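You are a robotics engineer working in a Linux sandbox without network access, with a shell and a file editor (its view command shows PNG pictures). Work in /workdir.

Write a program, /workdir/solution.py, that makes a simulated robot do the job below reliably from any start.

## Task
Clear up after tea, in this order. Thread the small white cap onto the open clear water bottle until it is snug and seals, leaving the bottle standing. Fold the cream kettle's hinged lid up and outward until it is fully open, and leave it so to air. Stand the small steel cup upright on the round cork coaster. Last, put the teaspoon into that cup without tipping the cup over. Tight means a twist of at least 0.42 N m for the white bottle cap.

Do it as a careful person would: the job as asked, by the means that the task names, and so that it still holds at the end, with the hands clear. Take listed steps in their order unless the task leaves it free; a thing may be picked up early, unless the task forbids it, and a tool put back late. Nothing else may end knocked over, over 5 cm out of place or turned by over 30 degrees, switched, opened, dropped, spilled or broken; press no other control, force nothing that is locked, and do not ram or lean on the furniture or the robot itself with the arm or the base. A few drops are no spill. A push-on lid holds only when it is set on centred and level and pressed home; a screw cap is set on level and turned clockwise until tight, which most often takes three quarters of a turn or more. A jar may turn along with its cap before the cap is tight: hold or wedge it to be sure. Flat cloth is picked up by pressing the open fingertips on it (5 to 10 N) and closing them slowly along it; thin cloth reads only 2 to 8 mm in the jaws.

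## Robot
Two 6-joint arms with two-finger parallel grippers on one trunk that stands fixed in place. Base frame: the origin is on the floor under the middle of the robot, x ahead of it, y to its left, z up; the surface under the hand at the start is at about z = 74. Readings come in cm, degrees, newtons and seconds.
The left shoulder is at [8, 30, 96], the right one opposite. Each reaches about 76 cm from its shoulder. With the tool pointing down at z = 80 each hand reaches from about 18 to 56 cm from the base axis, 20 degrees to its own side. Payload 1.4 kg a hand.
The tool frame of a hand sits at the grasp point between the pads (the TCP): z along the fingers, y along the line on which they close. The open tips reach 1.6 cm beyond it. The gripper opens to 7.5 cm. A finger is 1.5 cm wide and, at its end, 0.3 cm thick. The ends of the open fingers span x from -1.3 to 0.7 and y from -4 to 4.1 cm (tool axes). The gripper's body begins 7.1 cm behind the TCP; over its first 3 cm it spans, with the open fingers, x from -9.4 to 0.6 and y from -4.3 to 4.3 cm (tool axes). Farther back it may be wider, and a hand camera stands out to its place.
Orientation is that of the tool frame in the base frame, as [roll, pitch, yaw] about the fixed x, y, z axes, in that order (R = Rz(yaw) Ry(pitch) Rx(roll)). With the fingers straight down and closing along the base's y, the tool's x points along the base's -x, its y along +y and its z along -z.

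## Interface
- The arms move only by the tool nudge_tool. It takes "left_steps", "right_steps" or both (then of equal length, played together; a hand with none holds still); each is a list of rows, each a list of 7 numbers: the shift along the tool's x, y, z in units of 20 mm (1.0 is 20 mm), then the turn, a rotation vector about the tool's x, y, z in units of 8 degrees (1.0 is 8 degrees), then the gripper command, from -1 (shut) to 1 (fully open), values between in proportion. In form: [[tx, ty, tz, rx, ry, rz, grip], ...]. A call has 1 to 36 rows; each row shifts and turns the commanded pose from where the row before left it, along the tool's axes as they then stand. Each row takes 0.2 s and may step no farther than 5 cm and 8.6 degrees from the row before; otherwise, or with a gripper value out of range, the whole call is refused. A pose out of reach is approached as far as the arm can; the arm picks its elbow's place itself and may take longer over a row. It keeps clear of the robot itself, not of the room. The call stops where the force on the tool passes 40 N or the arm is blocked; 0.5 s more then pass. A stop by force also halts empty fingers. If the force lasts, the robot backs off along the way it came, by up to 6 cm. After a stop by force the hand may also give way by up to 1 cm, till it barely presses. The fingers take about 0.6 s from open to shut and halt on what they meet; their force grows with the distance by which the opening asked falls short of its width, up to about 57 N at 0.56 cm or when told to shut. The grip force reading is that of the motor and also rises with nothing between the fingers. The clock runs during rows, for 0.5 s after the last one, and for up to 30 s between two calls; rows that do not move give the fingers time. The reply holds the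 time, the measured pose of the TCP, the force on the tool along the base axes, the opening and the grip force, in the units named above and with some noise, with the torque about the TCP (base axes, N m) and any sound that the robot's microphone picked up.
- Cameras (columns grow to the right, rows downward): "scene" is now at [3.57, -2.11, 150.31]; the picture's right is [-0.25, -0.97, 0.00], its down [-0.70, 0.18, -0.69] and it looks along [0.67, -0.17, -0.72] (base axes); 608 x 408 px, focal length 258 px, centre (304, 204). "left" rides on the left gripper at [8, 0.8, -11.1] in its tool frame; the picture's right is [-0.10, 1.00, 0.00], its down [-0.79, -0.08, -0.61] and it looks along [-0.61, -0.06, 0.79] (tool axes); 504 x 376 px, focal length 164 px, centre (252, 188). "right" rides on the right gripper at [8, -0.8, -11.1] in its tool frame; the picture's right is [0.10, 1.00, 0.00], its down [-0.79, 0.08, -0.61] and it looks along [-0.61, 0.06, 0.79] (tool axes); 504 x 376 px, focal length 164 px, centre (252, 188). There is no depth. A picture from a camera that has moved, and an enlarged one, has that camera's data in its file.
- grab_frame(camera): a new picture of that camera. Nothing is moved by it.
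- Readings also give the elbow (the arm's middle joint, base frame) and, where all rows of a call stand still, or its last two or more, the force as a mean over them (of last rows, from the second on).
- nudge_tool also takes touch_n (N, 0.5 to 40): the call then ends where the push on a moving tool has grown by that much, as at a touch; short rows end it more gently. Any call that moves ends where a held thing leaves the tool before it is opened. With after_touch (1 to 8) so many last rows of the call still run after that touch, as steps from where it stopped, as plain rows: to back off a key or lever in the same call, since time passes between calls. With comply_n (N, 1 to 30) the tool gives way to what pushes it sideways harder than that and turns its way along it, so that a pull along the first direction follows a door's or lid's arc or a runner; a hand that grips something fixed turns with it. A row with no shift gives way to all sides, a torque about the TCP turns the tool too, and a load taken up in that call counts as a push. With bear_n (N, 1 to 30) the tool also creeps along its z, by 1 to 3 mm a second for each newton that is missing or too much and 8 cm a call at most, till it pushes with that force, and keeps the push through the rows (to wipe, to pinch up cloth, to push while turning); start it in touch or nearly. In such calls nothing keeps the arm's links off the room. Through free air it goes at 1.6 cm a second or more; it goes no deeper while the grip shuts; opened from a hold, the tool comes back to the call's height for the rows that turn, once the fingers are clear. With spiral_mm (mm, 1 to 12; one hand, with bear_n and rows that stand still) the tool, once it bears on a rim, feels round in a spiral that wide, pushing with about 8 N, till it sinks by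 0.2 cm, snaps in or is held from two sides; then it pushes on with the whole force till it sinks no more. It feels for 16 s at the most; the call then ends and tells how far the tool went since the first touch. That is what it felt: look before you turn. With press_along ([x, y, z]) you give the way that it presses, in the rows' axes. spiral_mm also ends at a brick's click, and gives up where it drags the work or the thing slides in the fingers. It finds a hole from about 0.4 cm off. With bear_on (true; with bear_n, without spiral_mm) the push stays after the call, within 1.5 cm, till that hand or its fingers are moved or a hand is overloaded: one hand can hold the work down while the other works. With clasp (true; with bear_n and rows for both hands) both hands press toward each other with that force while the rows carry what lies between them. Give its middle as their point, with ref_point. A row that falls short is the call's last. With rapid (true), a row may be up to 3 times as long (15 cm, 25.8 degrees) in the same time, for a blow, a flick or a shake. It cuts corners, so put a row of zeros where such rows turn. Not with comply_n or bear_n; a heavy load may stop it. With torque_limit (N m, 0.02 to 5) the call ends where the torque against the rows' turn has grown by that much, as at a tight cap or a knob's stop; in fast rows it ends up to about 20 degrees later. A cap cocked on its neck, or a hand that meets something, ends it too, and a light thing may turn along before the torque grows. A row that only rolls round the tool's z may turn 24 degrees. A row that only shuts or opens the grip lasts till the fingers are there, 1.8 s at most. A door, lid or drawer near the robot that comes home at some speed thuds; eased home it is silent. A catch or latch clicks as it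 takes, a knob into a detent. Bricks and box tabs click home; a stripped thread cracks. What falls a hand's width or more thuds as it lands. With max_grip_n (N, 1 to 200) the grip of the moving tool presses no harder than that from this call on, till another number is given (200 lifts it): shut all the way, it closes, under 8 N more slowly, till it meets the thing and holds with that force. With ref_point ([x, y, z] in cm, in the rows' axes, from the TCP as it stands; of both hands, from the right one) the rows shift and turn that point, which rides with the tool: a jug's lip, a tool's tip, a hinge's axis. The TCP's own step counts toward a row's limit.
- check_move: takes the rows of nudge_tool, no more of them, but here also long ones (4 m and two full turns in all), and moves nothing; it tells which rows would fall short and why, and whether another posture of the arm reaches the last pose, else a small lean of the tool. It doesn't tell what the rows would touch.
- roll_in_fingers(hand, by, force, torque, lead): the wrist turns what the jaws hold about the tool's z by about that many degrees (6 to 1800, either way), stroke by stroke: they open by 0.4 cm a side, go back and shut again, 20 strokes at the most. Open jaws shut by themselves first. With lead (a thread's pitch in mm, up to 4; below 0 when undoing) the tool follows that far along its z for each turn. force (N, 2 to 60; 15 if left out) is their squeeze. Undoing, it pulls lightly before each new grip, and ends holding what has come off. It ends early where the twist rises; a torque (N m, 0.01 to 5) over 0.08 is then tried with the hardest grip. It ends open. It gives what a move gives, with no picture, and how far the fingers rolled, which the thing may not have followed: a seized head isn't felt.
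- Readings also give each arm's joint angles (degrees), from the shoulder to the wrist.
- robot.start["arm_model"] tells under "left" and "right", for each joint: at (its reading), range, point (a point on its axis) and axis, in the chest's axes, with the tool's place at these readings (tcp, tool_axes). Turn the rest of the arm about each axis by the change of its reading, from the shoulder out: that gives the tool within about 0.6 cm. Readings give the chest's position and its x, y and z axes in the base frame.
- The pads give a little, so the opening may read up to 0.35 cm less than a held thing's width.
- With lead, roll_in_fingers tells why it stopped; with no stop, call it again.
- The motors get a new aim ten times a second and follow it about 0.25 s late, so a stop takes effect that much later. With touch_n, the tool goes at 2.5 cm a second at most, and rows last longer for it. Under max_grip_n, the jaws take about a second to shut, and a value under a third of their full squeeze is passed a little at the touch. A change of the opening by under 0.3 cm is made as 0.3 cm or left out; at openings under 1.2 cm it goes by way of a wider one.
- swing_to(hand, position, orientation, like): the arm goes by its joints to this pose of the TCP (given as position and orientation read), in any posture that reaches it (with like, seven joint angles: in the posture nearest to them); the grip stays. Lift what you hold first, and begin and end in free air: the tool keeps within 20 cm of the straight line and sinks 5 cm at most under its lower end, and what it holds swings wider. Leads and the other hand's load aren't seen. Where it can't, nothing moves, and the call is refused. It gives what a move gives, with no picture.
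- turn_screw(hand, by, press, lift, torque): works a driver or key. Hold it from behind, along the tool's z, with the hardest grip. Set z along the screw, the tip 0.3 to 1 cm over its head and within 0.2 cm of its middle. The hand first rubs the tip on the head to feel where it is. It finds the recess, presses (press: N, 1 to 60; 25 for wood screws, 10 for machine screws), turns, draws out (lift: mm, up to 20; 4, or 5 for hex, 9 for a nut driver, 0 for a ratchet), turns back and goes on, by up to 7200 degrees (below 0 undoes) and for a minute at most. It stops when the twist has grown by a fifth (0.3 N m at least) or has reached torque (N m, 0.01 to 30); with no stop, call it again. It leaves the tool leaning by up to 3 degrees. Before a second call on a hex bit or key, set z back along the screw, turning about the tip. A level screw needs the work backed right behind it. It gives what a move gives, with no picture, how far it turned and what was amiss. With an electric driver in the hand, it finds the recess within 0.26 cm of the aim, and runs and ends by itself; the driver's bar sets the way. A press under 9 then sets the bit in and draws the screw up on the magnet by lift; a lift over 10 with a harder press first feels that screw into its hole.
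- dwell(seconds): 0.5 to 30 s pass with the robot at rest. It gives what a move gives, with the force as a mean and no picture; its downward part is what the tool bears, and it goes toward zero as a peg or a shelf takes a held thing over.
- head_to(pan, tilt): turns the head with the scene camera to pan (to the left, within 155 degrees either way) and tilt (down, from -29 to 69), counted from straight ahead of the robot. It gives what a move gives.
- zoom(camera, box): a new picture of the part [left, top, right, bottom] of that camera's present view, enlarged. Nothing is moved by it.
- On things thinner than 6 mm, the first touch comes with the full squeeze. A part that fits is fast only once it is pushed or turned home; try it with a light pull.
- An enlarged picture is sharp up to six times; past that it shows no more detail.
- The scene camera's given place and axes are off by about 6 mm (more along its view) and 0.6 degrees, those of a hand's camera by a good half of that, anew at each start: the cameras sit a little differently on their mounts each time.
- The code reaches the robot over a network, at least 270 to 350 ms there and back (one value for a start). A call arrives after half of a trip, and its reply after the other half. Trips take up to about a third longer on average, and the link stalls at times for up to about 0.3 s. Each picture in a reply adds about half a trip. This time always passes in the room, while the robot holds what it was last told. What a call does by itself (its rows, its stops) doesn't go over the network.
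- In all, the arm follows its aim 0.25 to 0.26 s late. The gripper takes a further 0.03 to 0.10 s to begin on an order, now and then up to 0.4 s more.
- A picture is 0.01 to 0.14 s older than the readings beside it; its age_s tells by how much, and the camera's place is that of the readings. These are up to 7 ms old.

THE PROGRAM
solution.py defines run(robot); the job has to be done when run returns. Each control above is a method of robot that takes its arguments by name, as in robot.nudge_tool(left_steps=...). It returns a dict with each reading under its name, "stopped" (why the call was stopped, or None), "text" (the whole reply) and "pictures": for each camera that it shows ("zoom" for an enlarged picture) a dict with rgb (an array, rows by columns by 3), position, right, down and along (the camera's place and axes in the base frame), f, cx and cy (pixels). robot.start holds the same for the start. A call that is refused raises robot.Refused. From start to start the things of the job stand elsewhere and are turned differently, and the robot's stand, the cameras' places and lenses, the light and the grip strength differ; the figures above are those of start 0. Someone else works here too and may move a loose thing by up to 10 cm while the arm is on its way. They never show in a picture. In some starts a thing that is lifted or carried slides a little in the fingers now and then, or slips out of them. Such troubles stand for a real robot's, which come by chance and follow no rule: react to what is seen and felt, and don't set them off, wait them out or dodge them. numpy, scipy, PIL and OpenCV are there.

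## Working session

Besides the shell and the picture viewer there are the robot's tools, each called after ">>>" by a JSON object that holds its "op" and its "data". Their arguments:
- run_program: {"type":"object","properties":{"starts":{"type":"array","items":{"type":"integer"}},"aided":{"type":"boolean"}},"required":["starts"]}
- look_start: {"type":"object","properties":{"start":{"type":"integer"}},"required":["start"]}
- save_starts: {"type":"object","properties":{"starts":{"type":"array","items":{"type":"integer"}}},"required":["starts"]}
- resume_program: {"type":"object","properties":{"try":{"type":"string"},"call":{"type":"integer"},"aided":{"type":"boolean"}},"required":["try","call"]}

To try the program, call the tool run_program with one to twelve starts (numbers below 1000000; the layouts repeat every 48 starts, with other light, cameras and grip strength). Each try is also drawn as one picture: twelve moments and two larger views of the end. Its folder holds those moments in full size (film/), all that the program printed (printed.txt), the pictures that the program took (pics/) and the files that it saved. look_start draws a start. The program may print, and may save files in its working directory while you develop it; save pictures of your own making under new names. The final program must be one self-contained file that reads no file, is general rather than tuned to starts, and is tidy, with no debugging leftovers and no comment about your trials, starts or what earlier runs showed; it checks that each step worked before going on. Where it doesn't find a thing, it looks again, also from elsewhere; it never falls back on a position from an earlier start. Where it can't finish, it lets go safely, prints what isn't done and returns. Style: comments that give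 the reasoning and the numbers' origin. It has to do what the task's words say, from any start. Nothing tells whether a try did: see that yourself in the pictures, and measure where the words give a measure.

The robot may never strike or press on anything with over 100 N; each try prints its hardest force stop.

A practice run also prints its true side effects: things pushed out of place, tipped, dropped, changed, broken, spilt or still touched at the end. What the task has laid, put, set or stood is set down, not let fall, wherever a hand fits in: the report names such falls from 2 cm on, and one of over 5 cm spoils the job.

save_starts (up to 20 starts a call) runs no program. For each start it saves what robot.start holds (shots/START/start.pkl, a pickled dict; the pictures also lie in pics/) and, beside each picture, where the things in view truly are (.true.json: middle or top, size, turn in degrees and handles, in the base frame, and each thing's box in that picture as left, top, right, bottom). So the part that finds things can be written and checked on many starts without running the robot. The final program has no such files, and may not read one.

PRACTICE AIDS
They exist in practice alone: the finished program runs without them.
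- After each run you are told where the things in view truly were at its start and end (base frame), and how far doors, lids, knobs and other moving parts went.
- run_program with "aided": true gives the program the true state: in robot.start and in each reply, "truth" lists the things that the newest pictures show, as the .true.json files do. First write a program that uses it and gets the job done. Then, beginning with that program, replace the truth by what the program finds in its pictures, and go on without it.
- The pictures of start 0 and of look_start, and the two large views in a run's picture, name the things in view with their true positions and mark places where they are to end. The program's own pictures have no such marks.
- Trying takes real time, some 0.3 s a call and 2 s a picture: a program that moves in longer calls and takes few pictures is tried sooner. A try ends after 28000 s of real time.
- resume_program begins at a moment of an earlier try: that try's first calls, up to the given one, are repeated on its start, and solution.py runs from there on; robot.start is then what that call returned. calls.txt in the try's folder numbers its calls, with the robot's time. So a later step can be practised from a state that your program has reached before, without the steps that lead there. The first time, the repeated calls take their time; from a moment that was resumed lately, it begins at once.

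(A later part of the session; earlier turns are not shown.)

View /workdir/dev/v.png

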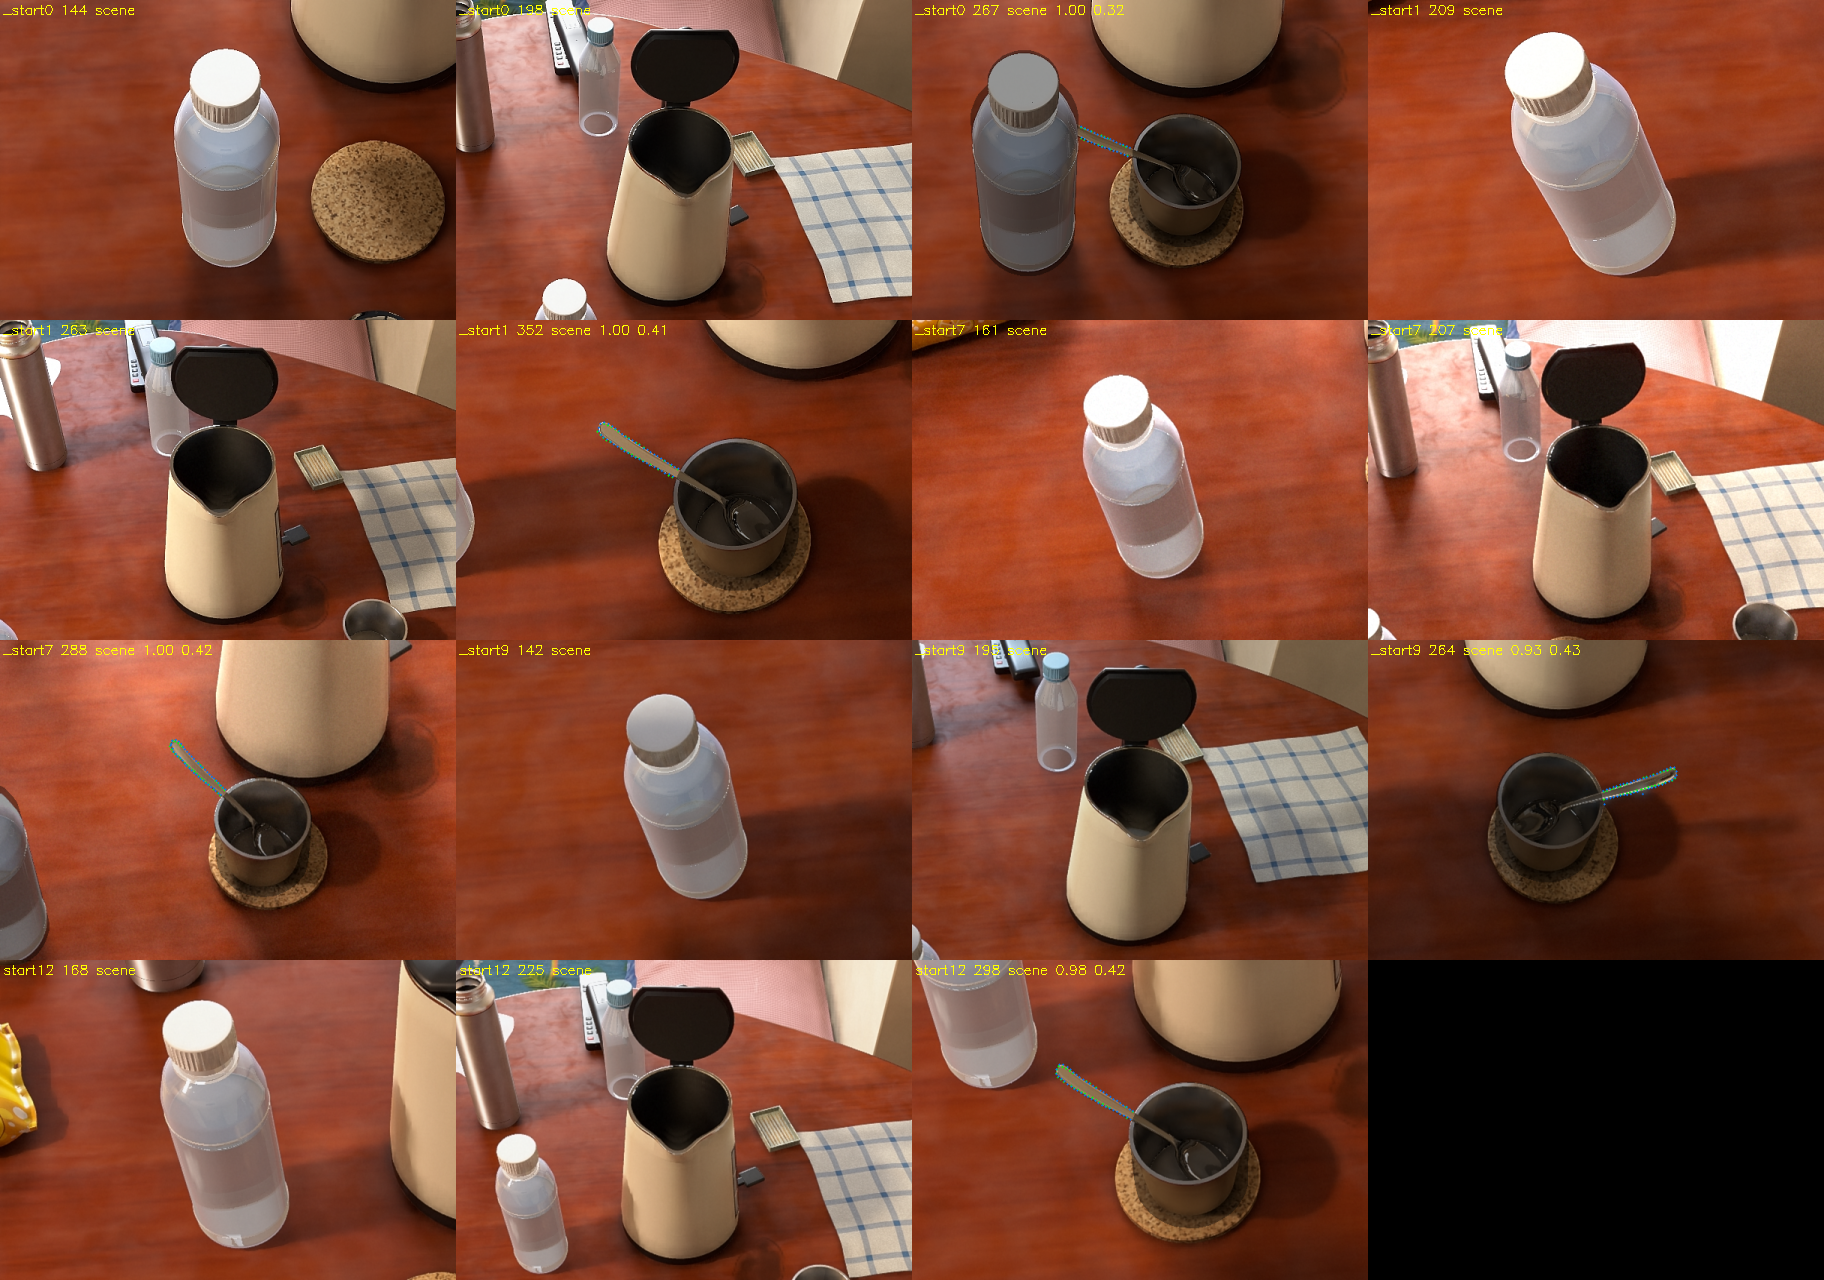

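```bash
cd /workdir; wc -l dev/src/*.py; cat dev/build.sh; cat dev/src/00_head.py dev/src/10_geometry.py dev/src/20_arm.py
```

```text
   13 dev/src/00_head.py
  114 dev/src/10_geometry.py
   89 dev/src/20_arm.py
  152 dev/src/30_view.py
  173 dev/src/40_things.py
  260 dev/src/50_hand.py
  114 dev/src/60_rig.py
   77 dev/src/65_find.py
   67 dev/src/68_carry.py
  134 dev/src/70_bottle.py
  131 dev/src/75_kettle.py
   93 dev/src/80_cup.py
   36 dev/src/85_run.py
   53 dev/src/90_debug.py
 1506 total
#!/bin/bash
# build.sh final | build.sh extra.py...
cd /workdir
if [ "$1" = final ]; then cat dev/src/[0-8]*.py > solution.py; else cat dev/src/*.py "$@" > solution.py; fi
python3 -m py_compile solution.py && wc -l solution.py
"""Clear up after tea: cap the bottle, open the kettle, cup on coaster, spoon in cup.

Lengths are in cm in the base frame; angles are in degrees unless a line says otherwise.
"""
from functools import cached_property

import cv2
import numpy as np
from scipy.optimize import least_squares
from scipy.sparse.csgraph import dijkstra
from scipy.spatial.distance import cdist
from scipy.spatial.transform import Rotation


# ---------------------------------------------------------------------------- geometry

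TABLE = 74.0
UP = np.array([0.0, 0.0, 1.0])
SIDE = {"left": 1.0, "right": -1.0}
OTHER = {"left": "right", "right": "left"}


def about(axis, angle):
    """Rotation matrices about coordinate axis 0, 1 or 2; angle may be an array."""
    angle = np.radians(angle)
    i, j = (axis + 1) % 3, (axis + 2) % 3
    R = np.zeros(np.shape(angle) + (3, 3))
    R[..., axis, axis] = 1
    R[..., i, i] = R[..., j, j] = np.cos(angle)
    R[..., j, i] = np.sin(angle)
    R[..., i, j] = -np.sin(angle)
    return R


def turned(vector):
    """Rotation matrix of a rotation vector."""
    return Rotation.from_rotvec(vector, degrees=True).as_matrix()


def turn_of(R):
    """Rotation vector of a rotation matrix."""
    return Rotation.from_matrix(R).as_rotvec(degrees=True)


def aim(heading, lean=0.0, bank=0.0):
    """Tool axes with the fingers down, tipped toward `heading` by `lean` and sideways by `bank`.

    Without bank the jaws close along a level line, across the heading.
    """
    return about(2, heading) @ about(0, bank) @ about(1, 180 - np.asarray(lean, float))


def level(heading):
    """Level unit vectors that point along the headings."""
    return about(2, heading)[..., 0]


def bearing(vector):
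    return np.degrees(np.arctan2(vector[..., 1], vector[..., 0]))


def wrap(angle):
    return (angle + 180) % 360 - 180


def ramp(value, zero, one):
    """0 at `zero`, 1 at `one`, straight in between."""
    return np.clip((value - zero) / (one - zero), 0, 1)


def grid(*values):
    """All combinations of the values, as one flat array for each."""
    return [v.ravel().astype(float) for v in np.meshgrid(*values, indexing="ij")]


class Pose:
    """A frame (or an array of frames): origin p and axes R."""

    def __init__(self, p, R):
        self.p, self.R = np.asarray(p, float), np.asarray(R, float)

    def __matmul__(self, other):
        return Pose(self.at(other.p), self.R @ other.R)

    def __getitem__(self, index):
        return Pose(np.broadcast_to(self.p, self.R.shape[:-1])[index], self.R[index])

    def at(self, local):
        """Where a point given in this frame lies."""
        return self.p + (self.R @ np.asarray(local, float)[..., None])[..., 0]

    def inverse(self):
        back = np.swapaxes(self.R, -1, -2)
        return Pose(-(back @ self.p[..., None])[..., 0], back)

    def shifted(self, by):
        return Pose(self.p + by, self.R)

    def corrected(self, error):
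        """Shifted by error[:3] and turned about its origin by the rotation vector error[3:]."""
        return Pose(self.p + error[:3], turned(error[3:]) @ self.R)

    def error_to(self, other):
        return np.r_[other.p - self.p, turn_of(other.R @ self.R.T)]

    def distance(self, other, per_degree=0.1):
        error = self.error_to(other)
        return max(np.linalg.norm(error[:3]), per_degree * np.linalg.norm(error[3:]))

    def swung(self, pivot, R):
        """Turned by R about the point `pivot`."""
        return Pose(pivot + (R @ (self.p - pivot)[..., None])[..., 0], R @ self.R)


def placing(local, point, R):
    """The pose with axes R that puts its own point `local` on `point`."""
    return Pose(point - R @ np.asarray(local, float), R)



def between_poses(poses, step, turn):
    """The poses with as many more between them as keep each step within `step` cm and `turn` degrees."""
    path = [poses[0]]
    for here, there in zip(poses, poses[1:]):
        count = max(1, int(np.ceil(here.distance(there, step / turn) / step)))
        path += [here.corrected(here.error_to(there) * k / count) for k in range(1, count + 1)]
    return path

# ---------------------------------------------------------------------------- arm model

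# Link lengths and joint ranges as in robot.start["arm_model"]. The joints used here are heading,
# shoulder, elbow, wrist pitch, wrist yaw (0 is straight) and roll.
ARM_BASE = {hand: np.array([6.0, 30.0 * side, 96.0]) for hand, side in SIDE.items()}
SHOULDER, UPPER_ARM, WRIST = 2.0, 26.4, 7.4
FOREARM = np.array([-6.0, 0.0, 24.5])
HAND = np.array([4.4, 0.0, 16.6])
ELBOW_STRAIGHT = np.degrees(np.arctan2(-FOREARM[0], FOREARM[2]))
JOINT_LOW = np.array([-140, -88, ELBOW_STRAIGHT, -88, -88, -118])
JOINT_HIGH = np.array([140, 118, 175, 88, 88, 118])
OPEN = 7.5


def links(hand, q):
    """Shoulder, elbow, wrist pitch point, wrist yaw frame and tool frame at the joint angles q."""
    q = np.asarray(q, float)
    plane = about(2, q[..., 0])
    shoulder = ARM_BASE[hand] + SHOULDER * plane[..., 0]
    elbow = shoulder + UPPER_ARM * (plane @ about(1, q[..., 1]))[..., 2]
    wrist = elbow + plane @ about(1, q[..., 1] + q[..., 2]) @ FOREARM
    R = plane @ about(1, q[..., 1] + q[..., 2] + q[..., 3])
    yaw = Pose(wrist + WRIST * R[..., 2], R)
    R = R @ about(0, q[..., 4]) @ about(2, q[..., 5])
    return shoulder, elbow, wrist, yaw, Pose(yaw.p + R @ HAND, R)


def forward(hand, q):
    return links(hand, q)[-1]


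def inverse(hand, tool):
    """Joint angles (elbow up) for tool poses. Out of reach, the elbow angle leaves its range."""
    centre = tool.p - tool.R @ HAND - ARM_BASE[hand]
    heading = bearing(centre)
    M = about(2, -heading) @ tool.R
    pitch = np.arctan2(M[..., 0, 2], M[..., 2, 2]) % (2 * np.pi)
    out = np.hypot(centre[..., 0], centre[..., 1]) - SHOULDER - WRIST * np.sin(pitch)
    up = centre[..., 2] - WRIST * np.cos(pitch)
    fore = np.linalg.norm(FOREARM)
    cosine = (out ** 2 + up ** 2 - UPPER_ARM ** 2 - fore ** 2) / (2 * UPPER_ARM * fore)
    bend = np.sign(1 - cosine) * np.arccos(np.clip(1 - np.abs(1 - cosine), -1, 1))
    shoulder = np.degrees(np.arctan2(out, up) - np.arctan2(fore * np.sin(bend), UPPER_ARM + fore * np.cos(bend)))
    elbow = np.degrees(bend) + ELBOW_STRAIGHT
    return np.stack([heading, shoulder, elbow, np.degrees(pitch) - shoulder - elbow,
                     -np.degrees(np.arcsin(np.clip(M[..., 1, 2], -1, 1))),
                     np.degrees(np.arctan2(M[..., 1, 0], M[..., 1, 1]))], -1)


def slack(q):
    """Degrees left to the nearest end of a joint's range."""
    return np.minimum(q - JOINT_LOW, JOINT_HIGH - q).min(-1)


# The hand as balls (x, y, z, radius in tool axes), from the given outline and from side views.
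# A finger's y counts outward from its pad.
FINGER_BALLS = np.array([[-0.3, 0.2, 0.9, 0.7], [-0.5, 0.5, -0.6, 1.0], [-1.2, 0.9, -2.4, 1.5],
                         [-2.3, 1.4, -4.8, 2.2], [-1.6, 1.6, -7.8, 2.2], [-6.4, 1.2, -8.4, 2.4]])
FINGER_COUNT = 8  # the first so many of an arm's balls are the fingers proper
PALM_BALLS = np.array([[-2.2, 0, -9.0, 3.0], [-6.6, 0, -9.0, 3.0], [-4.4, 0, -12.5, 3.3], [-4.4, 0, -16.6, 3.5],
                       [1.0, 0, -12.5, 1.3], [3.5, 0, -12.3, 1.3], [6.0, 0, -12.1, 1.3], [8.6, 0, -11.9, 2.1]])


def arm_balls(hand, q, gap, load=None):
    """Middles and radii of balls that cover an arm; `load` adds balls that ride with the tool."""
    shoulder, elbow, wrist, yaw, tool = links(hand, q)
    finger = FINGER_BALLS + [0, gap / 2, 0, 0]
    fingers = np.stack([finger, finger * [1, -1, 1, 1]], 1).reshape(-1, 4)
    riding = np.vstack([fingers, PALM_BALLS] + ([] if load is None else [load]))
    along = [wrist + (elbow - wrist) * t for t in (0, 0.2, 0.4, 0.6, 0.8, 1)]
    along += [elbow + (shoulder - elbow) * t for t in (0.25, 0.5, 0.75, 1)]
    along += [yaw.at([-6.3, 0, 0]), yaw.at([-5.5, 0, -4.0])]  # the wrist yaw motor
    radii = [4.3, 4, 4, 4, 4.5, 5.5, 4.5, 4.5, 4.5, 5.5, 4.0, 3.5]
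    middles = tool.p[..., None, :] + riding[:, :3] @ np.swapaxes(tool.R, -1, -2)
    return np.concatenate([middles, np.stack(along, -2)], -2), np.r_[riding[:, 3], radii]


def gap_to_posts(points, posts):
    """Distance from each point to the nearest of some upright cylinders (x, y, radius, top)."""
    x, y, radius, top = np.transpose(posts)
    aside = np.hypot(points[..., :1] - x, points[..., 1:2] - y) - radius
    above = points[..., 2:] - top
    return (np.hypot(np.maximum(aside, 0), np.maximum(above, 0)) + np.minimum(np.maximum(aside, above), 0)).min(-1)


def gap_to_balls(points, middles, radii):
    """Distance from each point to an arm, less 1 cm: the robot refuses to come very near itself."""
    return (cdist(points.reshape(-1, 3), middles) - radii).min(-1).reshape(points.shape[:-1]) - 1.0
```

```bash
cd /workdir; cat dev/src/30_view.py dev/src/40_things.py
```

```text
# ---------------------------------------------------------------------------- pictures

# What a hand covers in a picture (tool axes; a finger's y counts outward from its pad).
FINGER_OUTLINE = np.array([[0.5, -0.15, 1.9], [0.5, 0.55, 1.9], [-1.2, -0.15, 1.6], [-5.5, -0.15, -5.0],
                           [0.7, -0.15, -7.0], [0.7, 3.4, -6.5], [0.7, 3.4, -8.5]])
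PALM_OUTLINE = np.array([[x, y, z] for x in (0.7, -9.6) for y in (-6.0, 6.0) for z in (-6.9, -14.0)])


class View:
    """A picture with its camera pose (axes: right, down, along)."""

    def __init__(self, picture):
        self.rgb = np.asarray(picture["rgb"])
        self.f = picture["f"]
        self.centre = np.array([picture["cx"], picture["cy"]])
        axes = np.column_stack([picture["right"], picture["down"], picture["along"]])
        self.given = self.pose = Pose(picture["position"], Rotation.from_matrix(axes).as_matrix())
        self.size = np.array(self.rgb.shape[1::-1])
        self.seen = np.ones(self.rgb.shape[:2], np.float32)  # 0 where the robot is in the way
        # Ratios of the colours don't change in shadow; the 6 tames the grain in dark places.
        log = np.log(cv2.GaussianBlur(self.rgb.astype(np.float32), (0, 0), 0.7) + 6)
        self.tint = np.dstack([log[..., 0] - log[..., 1], log[..., 1] - log[..., 2], log[..., 1]])
        self.pale = log[..., 2] - log[..., 0]  # every thing of the job is less red than the wood
        reddish = self.tint[(self.tint[..., 0] > 0.6) & (self.tint[..., 2] > 2.8)]
        self.wood_seen = len(reddish) > 5000
        self.wood_tint = np.median(reddish, 0) if self.wood_seen else np.array([0.85, 0.6, 3.7], np.float32)

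    def project(self, points, pose=None):
        pose = pose or self.pose
        local = (np.asarray(points) - pose.p) @ pose.R
        pixels = self.centre + self.f * local[..., :2] / np.maximum(local[..., 2:], 0.5)
        return np.where(local[..., 2:] > 0.5, pixels, -1e4)

    def hit(self, pixels, height, pose=None):
        """Where the rays through the pixels meet a level plane."""
        pose = pose or self.pose
        flat = (np.asarray(pixels, float) - self.centre) / self.f
        rays = np.concatenate([flat, np.ones_like(flat[..., :1])], -1) @ pose.R.T
        return pose.p + rays * (height - pose.p[2]) / np.minimum(rays[..., 2:], -1e-3)

    def hide_balls(self, middles, radii):
        depth = (middles - self.pose.p) @ self.pose.R[:, 2]
        for pixel, radius, away in zip(self.project(middles), radii, depth):
            if away > 2 * radius and np.abs(pixel).max() < 5000:
                cv2.circle(self.seen, tuple(int(v) for v in pixel), int(1.15 * self.f * radius / away), 0, -1)

    def hide_hull(self, points):
        pixels = self.project(points)
        pixels = pixels[np.abs(pixels).max(1) < 9000]
        if len(pixels) > 2:
            cv2.fillConvexPoly(self.seen, cv2.convexHull(pixels.astype(np.int32)), 0)

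    def hide_hand(self, tool, gap):
        finger = FINGER_OUTLINE + [0, gap / 2, 0]
        for corners in (finger, finger * [1, -1, 1], PALM_OUTLINE):
            self.hide_hull(tool.at(corners))

    @cached_property
    def colours(self):
        """How well each pixel fits each material, 0 to 1.

        Red, yellow and light are counted from the table's own colour, which takes out the camera's
        cast. Typical values: cork -0.5, -0.1, 0.8; cream -0.6, -0.3, 0.9; steel -0.7, -0.45, 0.1;
        lid -0.8, -0.5, 0.4; bottle -0.8, -0.55, 1.1; cap -0.8, -0.55, 1.7.
        """
        red, yellow, light = np.moveaxis(self.tint - self.wood_tint, -1, 0)
        wood = ramp(red, -0.45, -0.22)
        grey = ramp(red, -0.4, -0.6) * ramp(yellow, -0.22, -0.38)
        cream = ramp(red, -0.35, -0.5) * ramp(yellow, -0.52, -0.43) * ramp(light, 0.0, 0.4)
        return {"wood": wood, "other": 1 - wood, "grey": grey, "cream": cream, "lid": (1 - wood) * (1 - cream),
                "cork": ramp(red, -0.22, -0.36) * ramp(red, -0.75, -0.62) * ramp(yellow, -0.38, -0.24),
                "dark": grey * ramp(light, 1.3, 0.8),
                "clear": grey * ramp(yellow, -0.35, -0.47) * ramp(light, 0.2, 0.6),
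                "white": grey * ramp(light, 0.9, 1.4)}


def sample(image, pixels):
    """The image's values at the pixels (any shape of array), 0 outside it."""
    flat = np.asarray(pixels, np.float32).reshape(-1, 2) - 0.5
    rows = np.pad(flat, ((0, -len(flat) % 512), (0, 0))).reshape(-1, 512, 2)
    values = cv2.remap(np.asarray(image, np.float32), rows, None, cv2.INTER_LINEAR)
    return values.ravel()[:len(flat)].reshape(np.shape(pixels)[:-1])


def blur(image, sigma):
    return cv2.GaussianBlur(image, (0, 0), sigma)


# The table top as a chart of 2.5 mm cells.
CELL = 0.25
CHART = np.stack(np.meshgrid(np.arange(12, 92, CELL), np.arange(-60, 60, CELL), [TABLE], indexing="ij"), -1)[:, :, 0]


def grain(view, pose=None):
    """The wood grain that a view shows, laid on the chart, and the cells where it shows it."""
    pixels = view.project(CHART, pose)
    bare = cv2.erode((view.colours["wood"] * view.seen > 0.5).astype(np.uint8), np.ones((3, 3), np.uint8))
    shown = (sample(bare, pixels) > 0.99).astype(np.float32)
    light = sample(np.log(view.rgb[..., :2].sum(-1, dtype=np.float32) + 10), pixels)

    def mean(values, sigma):
        return blur(values * shown, sigma) / (blur(shown, sigma) + 1e-4)

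    streaks = (mean(light, 0.8) - mean(light, 3.5)) * shown
    return np.clip(streaks / (np.sqrt(mean(streaks ** 2, 6)) + 2e-3), -2.5, 2.5), shown


def match_grain(chart, view, pose, half, reach):
    """Pixels of a view and the table points that they show, found by correlating patches of grain."""
    known, known_shown = chart
    streaks, shown = grain(view, pose)
    box = (2 * half + 1,) * 2
    usable = (cv2.blur(shown, box) > 0.8) & (cv2.blur(known_shown, box) > 0.6)
    edge = half + reach
    pixels, points = [], []
    for i, j in np.argwhere(usable[edge:-edge:10, edge:-edge:10]) * 10 + edge:
        fit = cv2.matchTemplate(known[i - edge:i + edge + 1, j - edge:j + edge + 1],
                                streaks[i - half:i + half + 1, j - half:j + half + 1], cv2.TM_CCORR_NORMED)
        a, b = np.unravel_index(fit.argmax(), fit.shape)
        if min(a, b) > 0 and max(a, b) < 2 * reach and fit[a, b] > 0.4:
            tops = [0.5 * (v[0] - v[2]) / min(v[0] - 2 * v[1] + v[2], -1e-6)
                    for v in (fit[a - 1:a + 2, b], fit[a, b - 1:b + 2])]
            pixels.append(view.project(CHART[i, j], pose))
            points.append(CHART[i, j] + CELL * np.array([a - reach + tops[0], b - reach + tops[1], 0]))
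    return np.reshape(pixels, (-1, 2)), np.reshape(points, (-1, 3))


def register(chart, view, rough):
    """A camera's true pose from the grain, with the matches that agree; None if too few do.

    `rough` is for a pose that may be off by several degrees, which is up to 6 cm on the table.
    """
    rounds = [(14, 26, (2.0, 1.0, 0.5))] * rough + [(14, 8, (0.5, 0.2)), (12, 3, (0.1,))]
    spread = np.array([2, 2, 2, 6, 6, 6]) * (1.0 if rough else 0.25)
    error = np.zeros(6)
    for half, reach, scales in rounds:
        pixels, points = match_grain(chart, view, view.pose.corrected(error), half, reach)
        if len(pixels) < 25:
            return None

        def misses(e):
            return (view.hit(pixels, TABLE, view.pose.corrected(e)) - points)[:, :2]

        for scale in scales:
            error = least_squares(lambda e: np.r_[misses(e).ravel(), scale * e / spread], error,
                                  loss="cauchy", f_scale=scale).x
    good = np.linalg.norm(misses(error), axis=1) < 0.15
    if good.sum() < 25 or good.mean() < 0.5:
        return None
    return view.pose.corrected(error), pixels[good], points[good]



# ---------------------------------------------------------------------------- things

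def ring(radius, z, x=0.0, length=None):
    """Points round a level circle, or round an ellipse with the half `length` along x."""
    return level(np.arange(0, 360, 7.5)) * [length or radius, radius, 0] + [x, 0, z]


def lathe(*profile):
    return np.vstack([ring(radius, z) for radius, z in profile])


def mirrored(*points):
    return np.vstack([points, np.array(points) * [1, -1, 1]])


class Shape:
    """A thing's look in its own frame (origin under its middle, x along its heading).

    Its outline is that of convex `pieces`; `posts` (x, radius, height) cover it as an obstacle.
    It is searched for by the `colour` that lies `inset` inside the outline of its `mark`.
    """

    def __init__(self, colour, pieces, posts, mark=None, inset=0.5, is_round=True):
        self.colour, self.pieces, self.posts = colour, pieces, posts
        self.mark, self.inset, self.is_round = mark or pieces, inset, is_round


# All sizes were measured in calibrated close-ups.
BOTTLE_HEIGHT, CAP_HEIGHT, CUP_HEIGHT, CUP_RADIUS, COASTER_HEIGHT = 17.9, 1.7, 5.2, 3.9, 0.6
NECK = lathe((2.0, 15.2), (1.95, BOTTLE_HEIGHT))
BOTTLE = Shape("clear", [lathe((3.15, 0), (3.47, 0.8), (3.52, 12.8), (3.24, 14.0), (2.64, 15.2)), NECK],
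               [(0, 3.45, 14.5), (0, 2.2, BOTTLE_HEIGHT + 0.4)])
CAP = Shape("white", [lathe((2.18, 0), (2.18, CAP_HEIGHT))], [(0, 2.2, CAP_HEIGHT)])
COASTER = Shape("cork", [lathe((5.0, 0), (5.0, COASTER_HEIGHT))], [(0, 5.0, COASTER_HEIGHT)])
# The cup's outer wall mirrors what it stands on, so only its rim and inside show.
CUP = Shape("grey", [ring(CUP_RADIUS, CUP_HEIGHT)], [(0, CUP_RADIUS, CUP_HEIGHT)])
SPOON = Shape("other", [mirrored([-7, 0.3, 0.3], [-6.6, 0.47, 0.3], [-4, 0.42, 0.6]),
                        mirrored([-4, 0.42, 0.6], [2.4, 0.22, 1.2]), ring(1.45, 1.2, 4.65, 2.35)],
              [(-5.5, 1.5, 0.8), (-2.5, 1.5, 1.2), (0.5, 1.5, 1.4), (4.6, 2.4, 1.4)], inset=0.25, is_round=False)
# The kettle heads from its spout to its handle, which is a tube round the given (x, z).
KNOB, HINGE = np.array([-1.25, 0, 22.3]), np.array([6.25, 0, 19.9])
HANDLE = np.vstack([lathe((0.4, -1.1), (0.9, -0.7), (1.18, 0), (0.9, 0.7), (0.4, 1.1)) + [x, 0, z]
                    for x, z in ((6.5, 18.5), (9.9, 18.5), (11.7, 17.4), (12.4, 15), (12.6, 7), (11.5, 5.3), (8, 4.4))])
KETTLE = Shape("lid", [lathe((8.0, 1.65), (7.95, 3.0), (6.0, 20.2)), HANDLE],
               [(0, 8.0, 6), (0, 7.5, 13), (0, 6.7, 21), (-6.3, 2.4, 20), (KNOB[0], 1.4, 23.1), (10, 4.0, 20)],
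               mark=[ring(6.0, 20.0), mirrored([-8.2, 0.5, 19.6], [-4.5, 3.9, 19.6]), HANDLE[HANDLE[:, 2] > 16]],
               is_round=False)
OPEN_KETTLE = Shape("lid", KETTLE.pieces, KETTLE.posts + [(6.0, 6.0, 31.5)], KETTLE.mark, is_round=False)

SHAPES = {"kettle": KETTLE, "bottle": BOTTLE, "coaster": COASTER, "cup": CUP, "spoon": SPOON, "cap": CAP}

# The ways in which a thing on the table can be off, each scaled by how far it may be.
ON_TABLE = np.diag([3.0, 3.0, 0, 0, 0, 20.0])


def hulls(view, pieces):
    return [piece[cv2.convexHull(view.project(piece).astype(np.float32), returnPoints=False).ravel()]
            for piece in pieces]


def outline(view, pieces, spacing):
    """Points along the outline that the view has of convex pieces, and the outward normals there."""
    rims = hulls(view, pieces)
    points, normals = [], []
    for rim in rims:
        edges = np.roll(rim, -1, 0) - rim
        across = np.cross(edges, rim - view.pose.p)
        run = np.r_[0, np.cumsum(np.linalg.norm(across, axis=1) / np.linalg.norm(rim - view.pose.p, axis=1))]
        at = np.arange(spacing / 2, run[-1], spacing)
        k = np.searchsorted(run, at) - 1
        along = rim[k] + edges[k] * ((at - run[k]) / np.diff(run)[k])[:, None]
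        outward = across[k] / np.linalg.norm(across[k], axis=1, keepdims=True)
        free = np.ones(len(at), bool)
        for other in rims:
            if other is not rim:
                walls = np.cross(np.roll(other, -1, 0) - other, other - view.pose.p)
                free &= ((along + 0.1 * outward - view.pose.p) @ walls.T > 0).any(1)
        points.append(along[free])
        normals.append(outward[free])
    return np.vstack(points), np.vstack(normals)


class Thing:
    """A shape at a pose; `fit` is the share of its visible outline that the pictures confirmed."""

    def __init__(self, shape, pose, fit=0.0, shown=0.0):
        self.shape, self.pose, self.fit, self.shown = shape, pose, fit, shown

    @property
    def p(self):
        return self.pose.p

    @property
    def is_there(self):
        return self.fit > 0.6 and self.shown > 0.25

    def pieces(self):
        return [self.pose.at(piece) for piece in self.shape.pieces]

    def points(self):
        return np.vstack(self.pieces())

    def posts(self):
        return [(*self.pose.at([x, 0, 0])[:2], radius, self.p[2] + height) for x, radius, height in self.shape.posts]

    def hide(self, view):
        """Masks it in a view, so that it isn't taken for the edge of something else."""
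        for x, y, radius, top in self.posts():
            view.hide_hull(lathe((radius, self.p[2]), (radius, top)) + [x, y, 0])

    def edges(self, view, reach):
        """The outline's visible points and normals, and how far outward the picture has its edge there."""
        points, normals = outline(view, self.pieces(), 0.25)
        steps = np.linspace(-1.5, 1.5, 37) * reach
        pixels = view.project(points[:, None] + steps[:, None] * normals[:, None])
        pale, seen = sample(view.pale, pixels), sample(view.seen, pixels) > 0.99
        window = np.r_[np.ones(3), 0, -np.ones(3)] / 3
        drop = cv2.filter2D(pale, -1, window[None], borderType=cv2.BORDER_REPLICATE)
        drop *= cv2.erode(seen.astype(np.uint8), np.ones((1, 7), np.uint8))
        best = (drop * np.exp(-0.25 * (steps / reach) ** 2)).argmax(1)
        near = np.maximum(drop, 0) ** 2 * (np.abs(np.arange(37) - best[:, None]) <= 3)
        offset = near @ steps / (near.sum(1) + 1e-9)
        shown = seen[:, 14:23].all(1)
        return points[shown], normals[shown], np.where(drop.max(1) > 0.12, offset, 9.0)[shown], shown.mean()

    def fitted(self, views, ways=ON_TABLE, reach=1.0):
        """The thing moved along `ways` till its outline lies on the edges in the views."""
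        thing, amounts = self, np.zeros(len(ways))
        for reach in np.maximum(reach * np.array([1, 1, 0.6, 0.4, 0.25, 0.25]), 0.25):
            *found, shown = zip(*(thing.edges(view, reach) for view in views))
            points, normals, offsets = (np.concatenate(part) for part in found)
            slopes = np.hstack([normals, np.radians(np.cross(points - thing.p, normals))]) @ ways.T
            change = np.zeros(len(ways))
            for scale in reach * np.array([1.5, 0.8, 0.4, 0.25, 0.25]):
                weights = (offsets < 9) / (1 + ((offsets - slopes @ change) / scale) ** 2) ** 2 / 0.15 ** 2
                change = np.linalg.solve(slopes.T * weights @ slopes + np.eye(len(ways)),
                                         slopes.T * weights @ offsets - amounts)
            amounts += change
            agree = np.abs(offsets - slopes @ change) < 0.15
            thing = Thing(self.shape, self.pose.corrected(amounts @ ways), agree.sum() / max(len(agree), 20), max(shown))
        return thing


def scan(view, shape, spots, count=3):
    """The likeliest few places for a shape among the spots: its colour inside its outline, none outside."""
    colour = view.colours[shape.colour]
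    spots = spots[(np.abs(view.project(spots) / view.size - 0.5) < 0.6).all(1)]
    spots = spots[(spots - view.pose.p + 24 * UP * (shape is KETTLE)) @ view.pose.R[:, 2] > 8]
    if not len(spots):
        return []
    middle = spots.mean(0)
    facing = bearing(middle - view.pose.p)
    points, normals = outline(view, [Pose(middle, about(2, facing)).at(piece) for piece in shape.mark], 0.8)
    inner, outer = ((points + way * normals - middle) @ about(2, facing) for way in (-shape.inset, 0.6))
    core = view.project(spots + inner[:, 2].mean() * UP)
    spots = spots[sample(colour, core) + 1 - sample(view.seen, core) > 0.3]
    turns = [0] if shape.is_round else np.arange(0, 360, 6.0)
    scores = np.zeros((len(turns), len(spots)))
    for k, turn in enumerate(turns if len(spots) else []):
        poses = Pose(spots[:, None], about(2, bearing(spots - view.pose.p) + turn)[:, None])
        inside, outside = view.project(poses.at(inner)), view.project(poses.at(outer))
        seen = sample(view.seen, inside) * sample(view.seen, outside)
        contrast = sample(colour, inside) - sample(colour, outside)
        scores[k] = (contrast * seen).sum(1) / np.maximum(seen.sum(1), 0.7 * len(inner))
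    best = []
    while len(best) < count and scores.size and scores.max() > 0.15:
        k, n = np.unravel_index(scores.argmax(), scores.shape)
        heading = bearing(spots[n] - view.pose.p) + turns[k]
        best.append(Thing(shape, Pose(spots[n], about(2, heading)), scores[k, n]))
        scores[:, np.linalg.norm(spots - spots[n], axis=1) < 3] = 0
    return best
```

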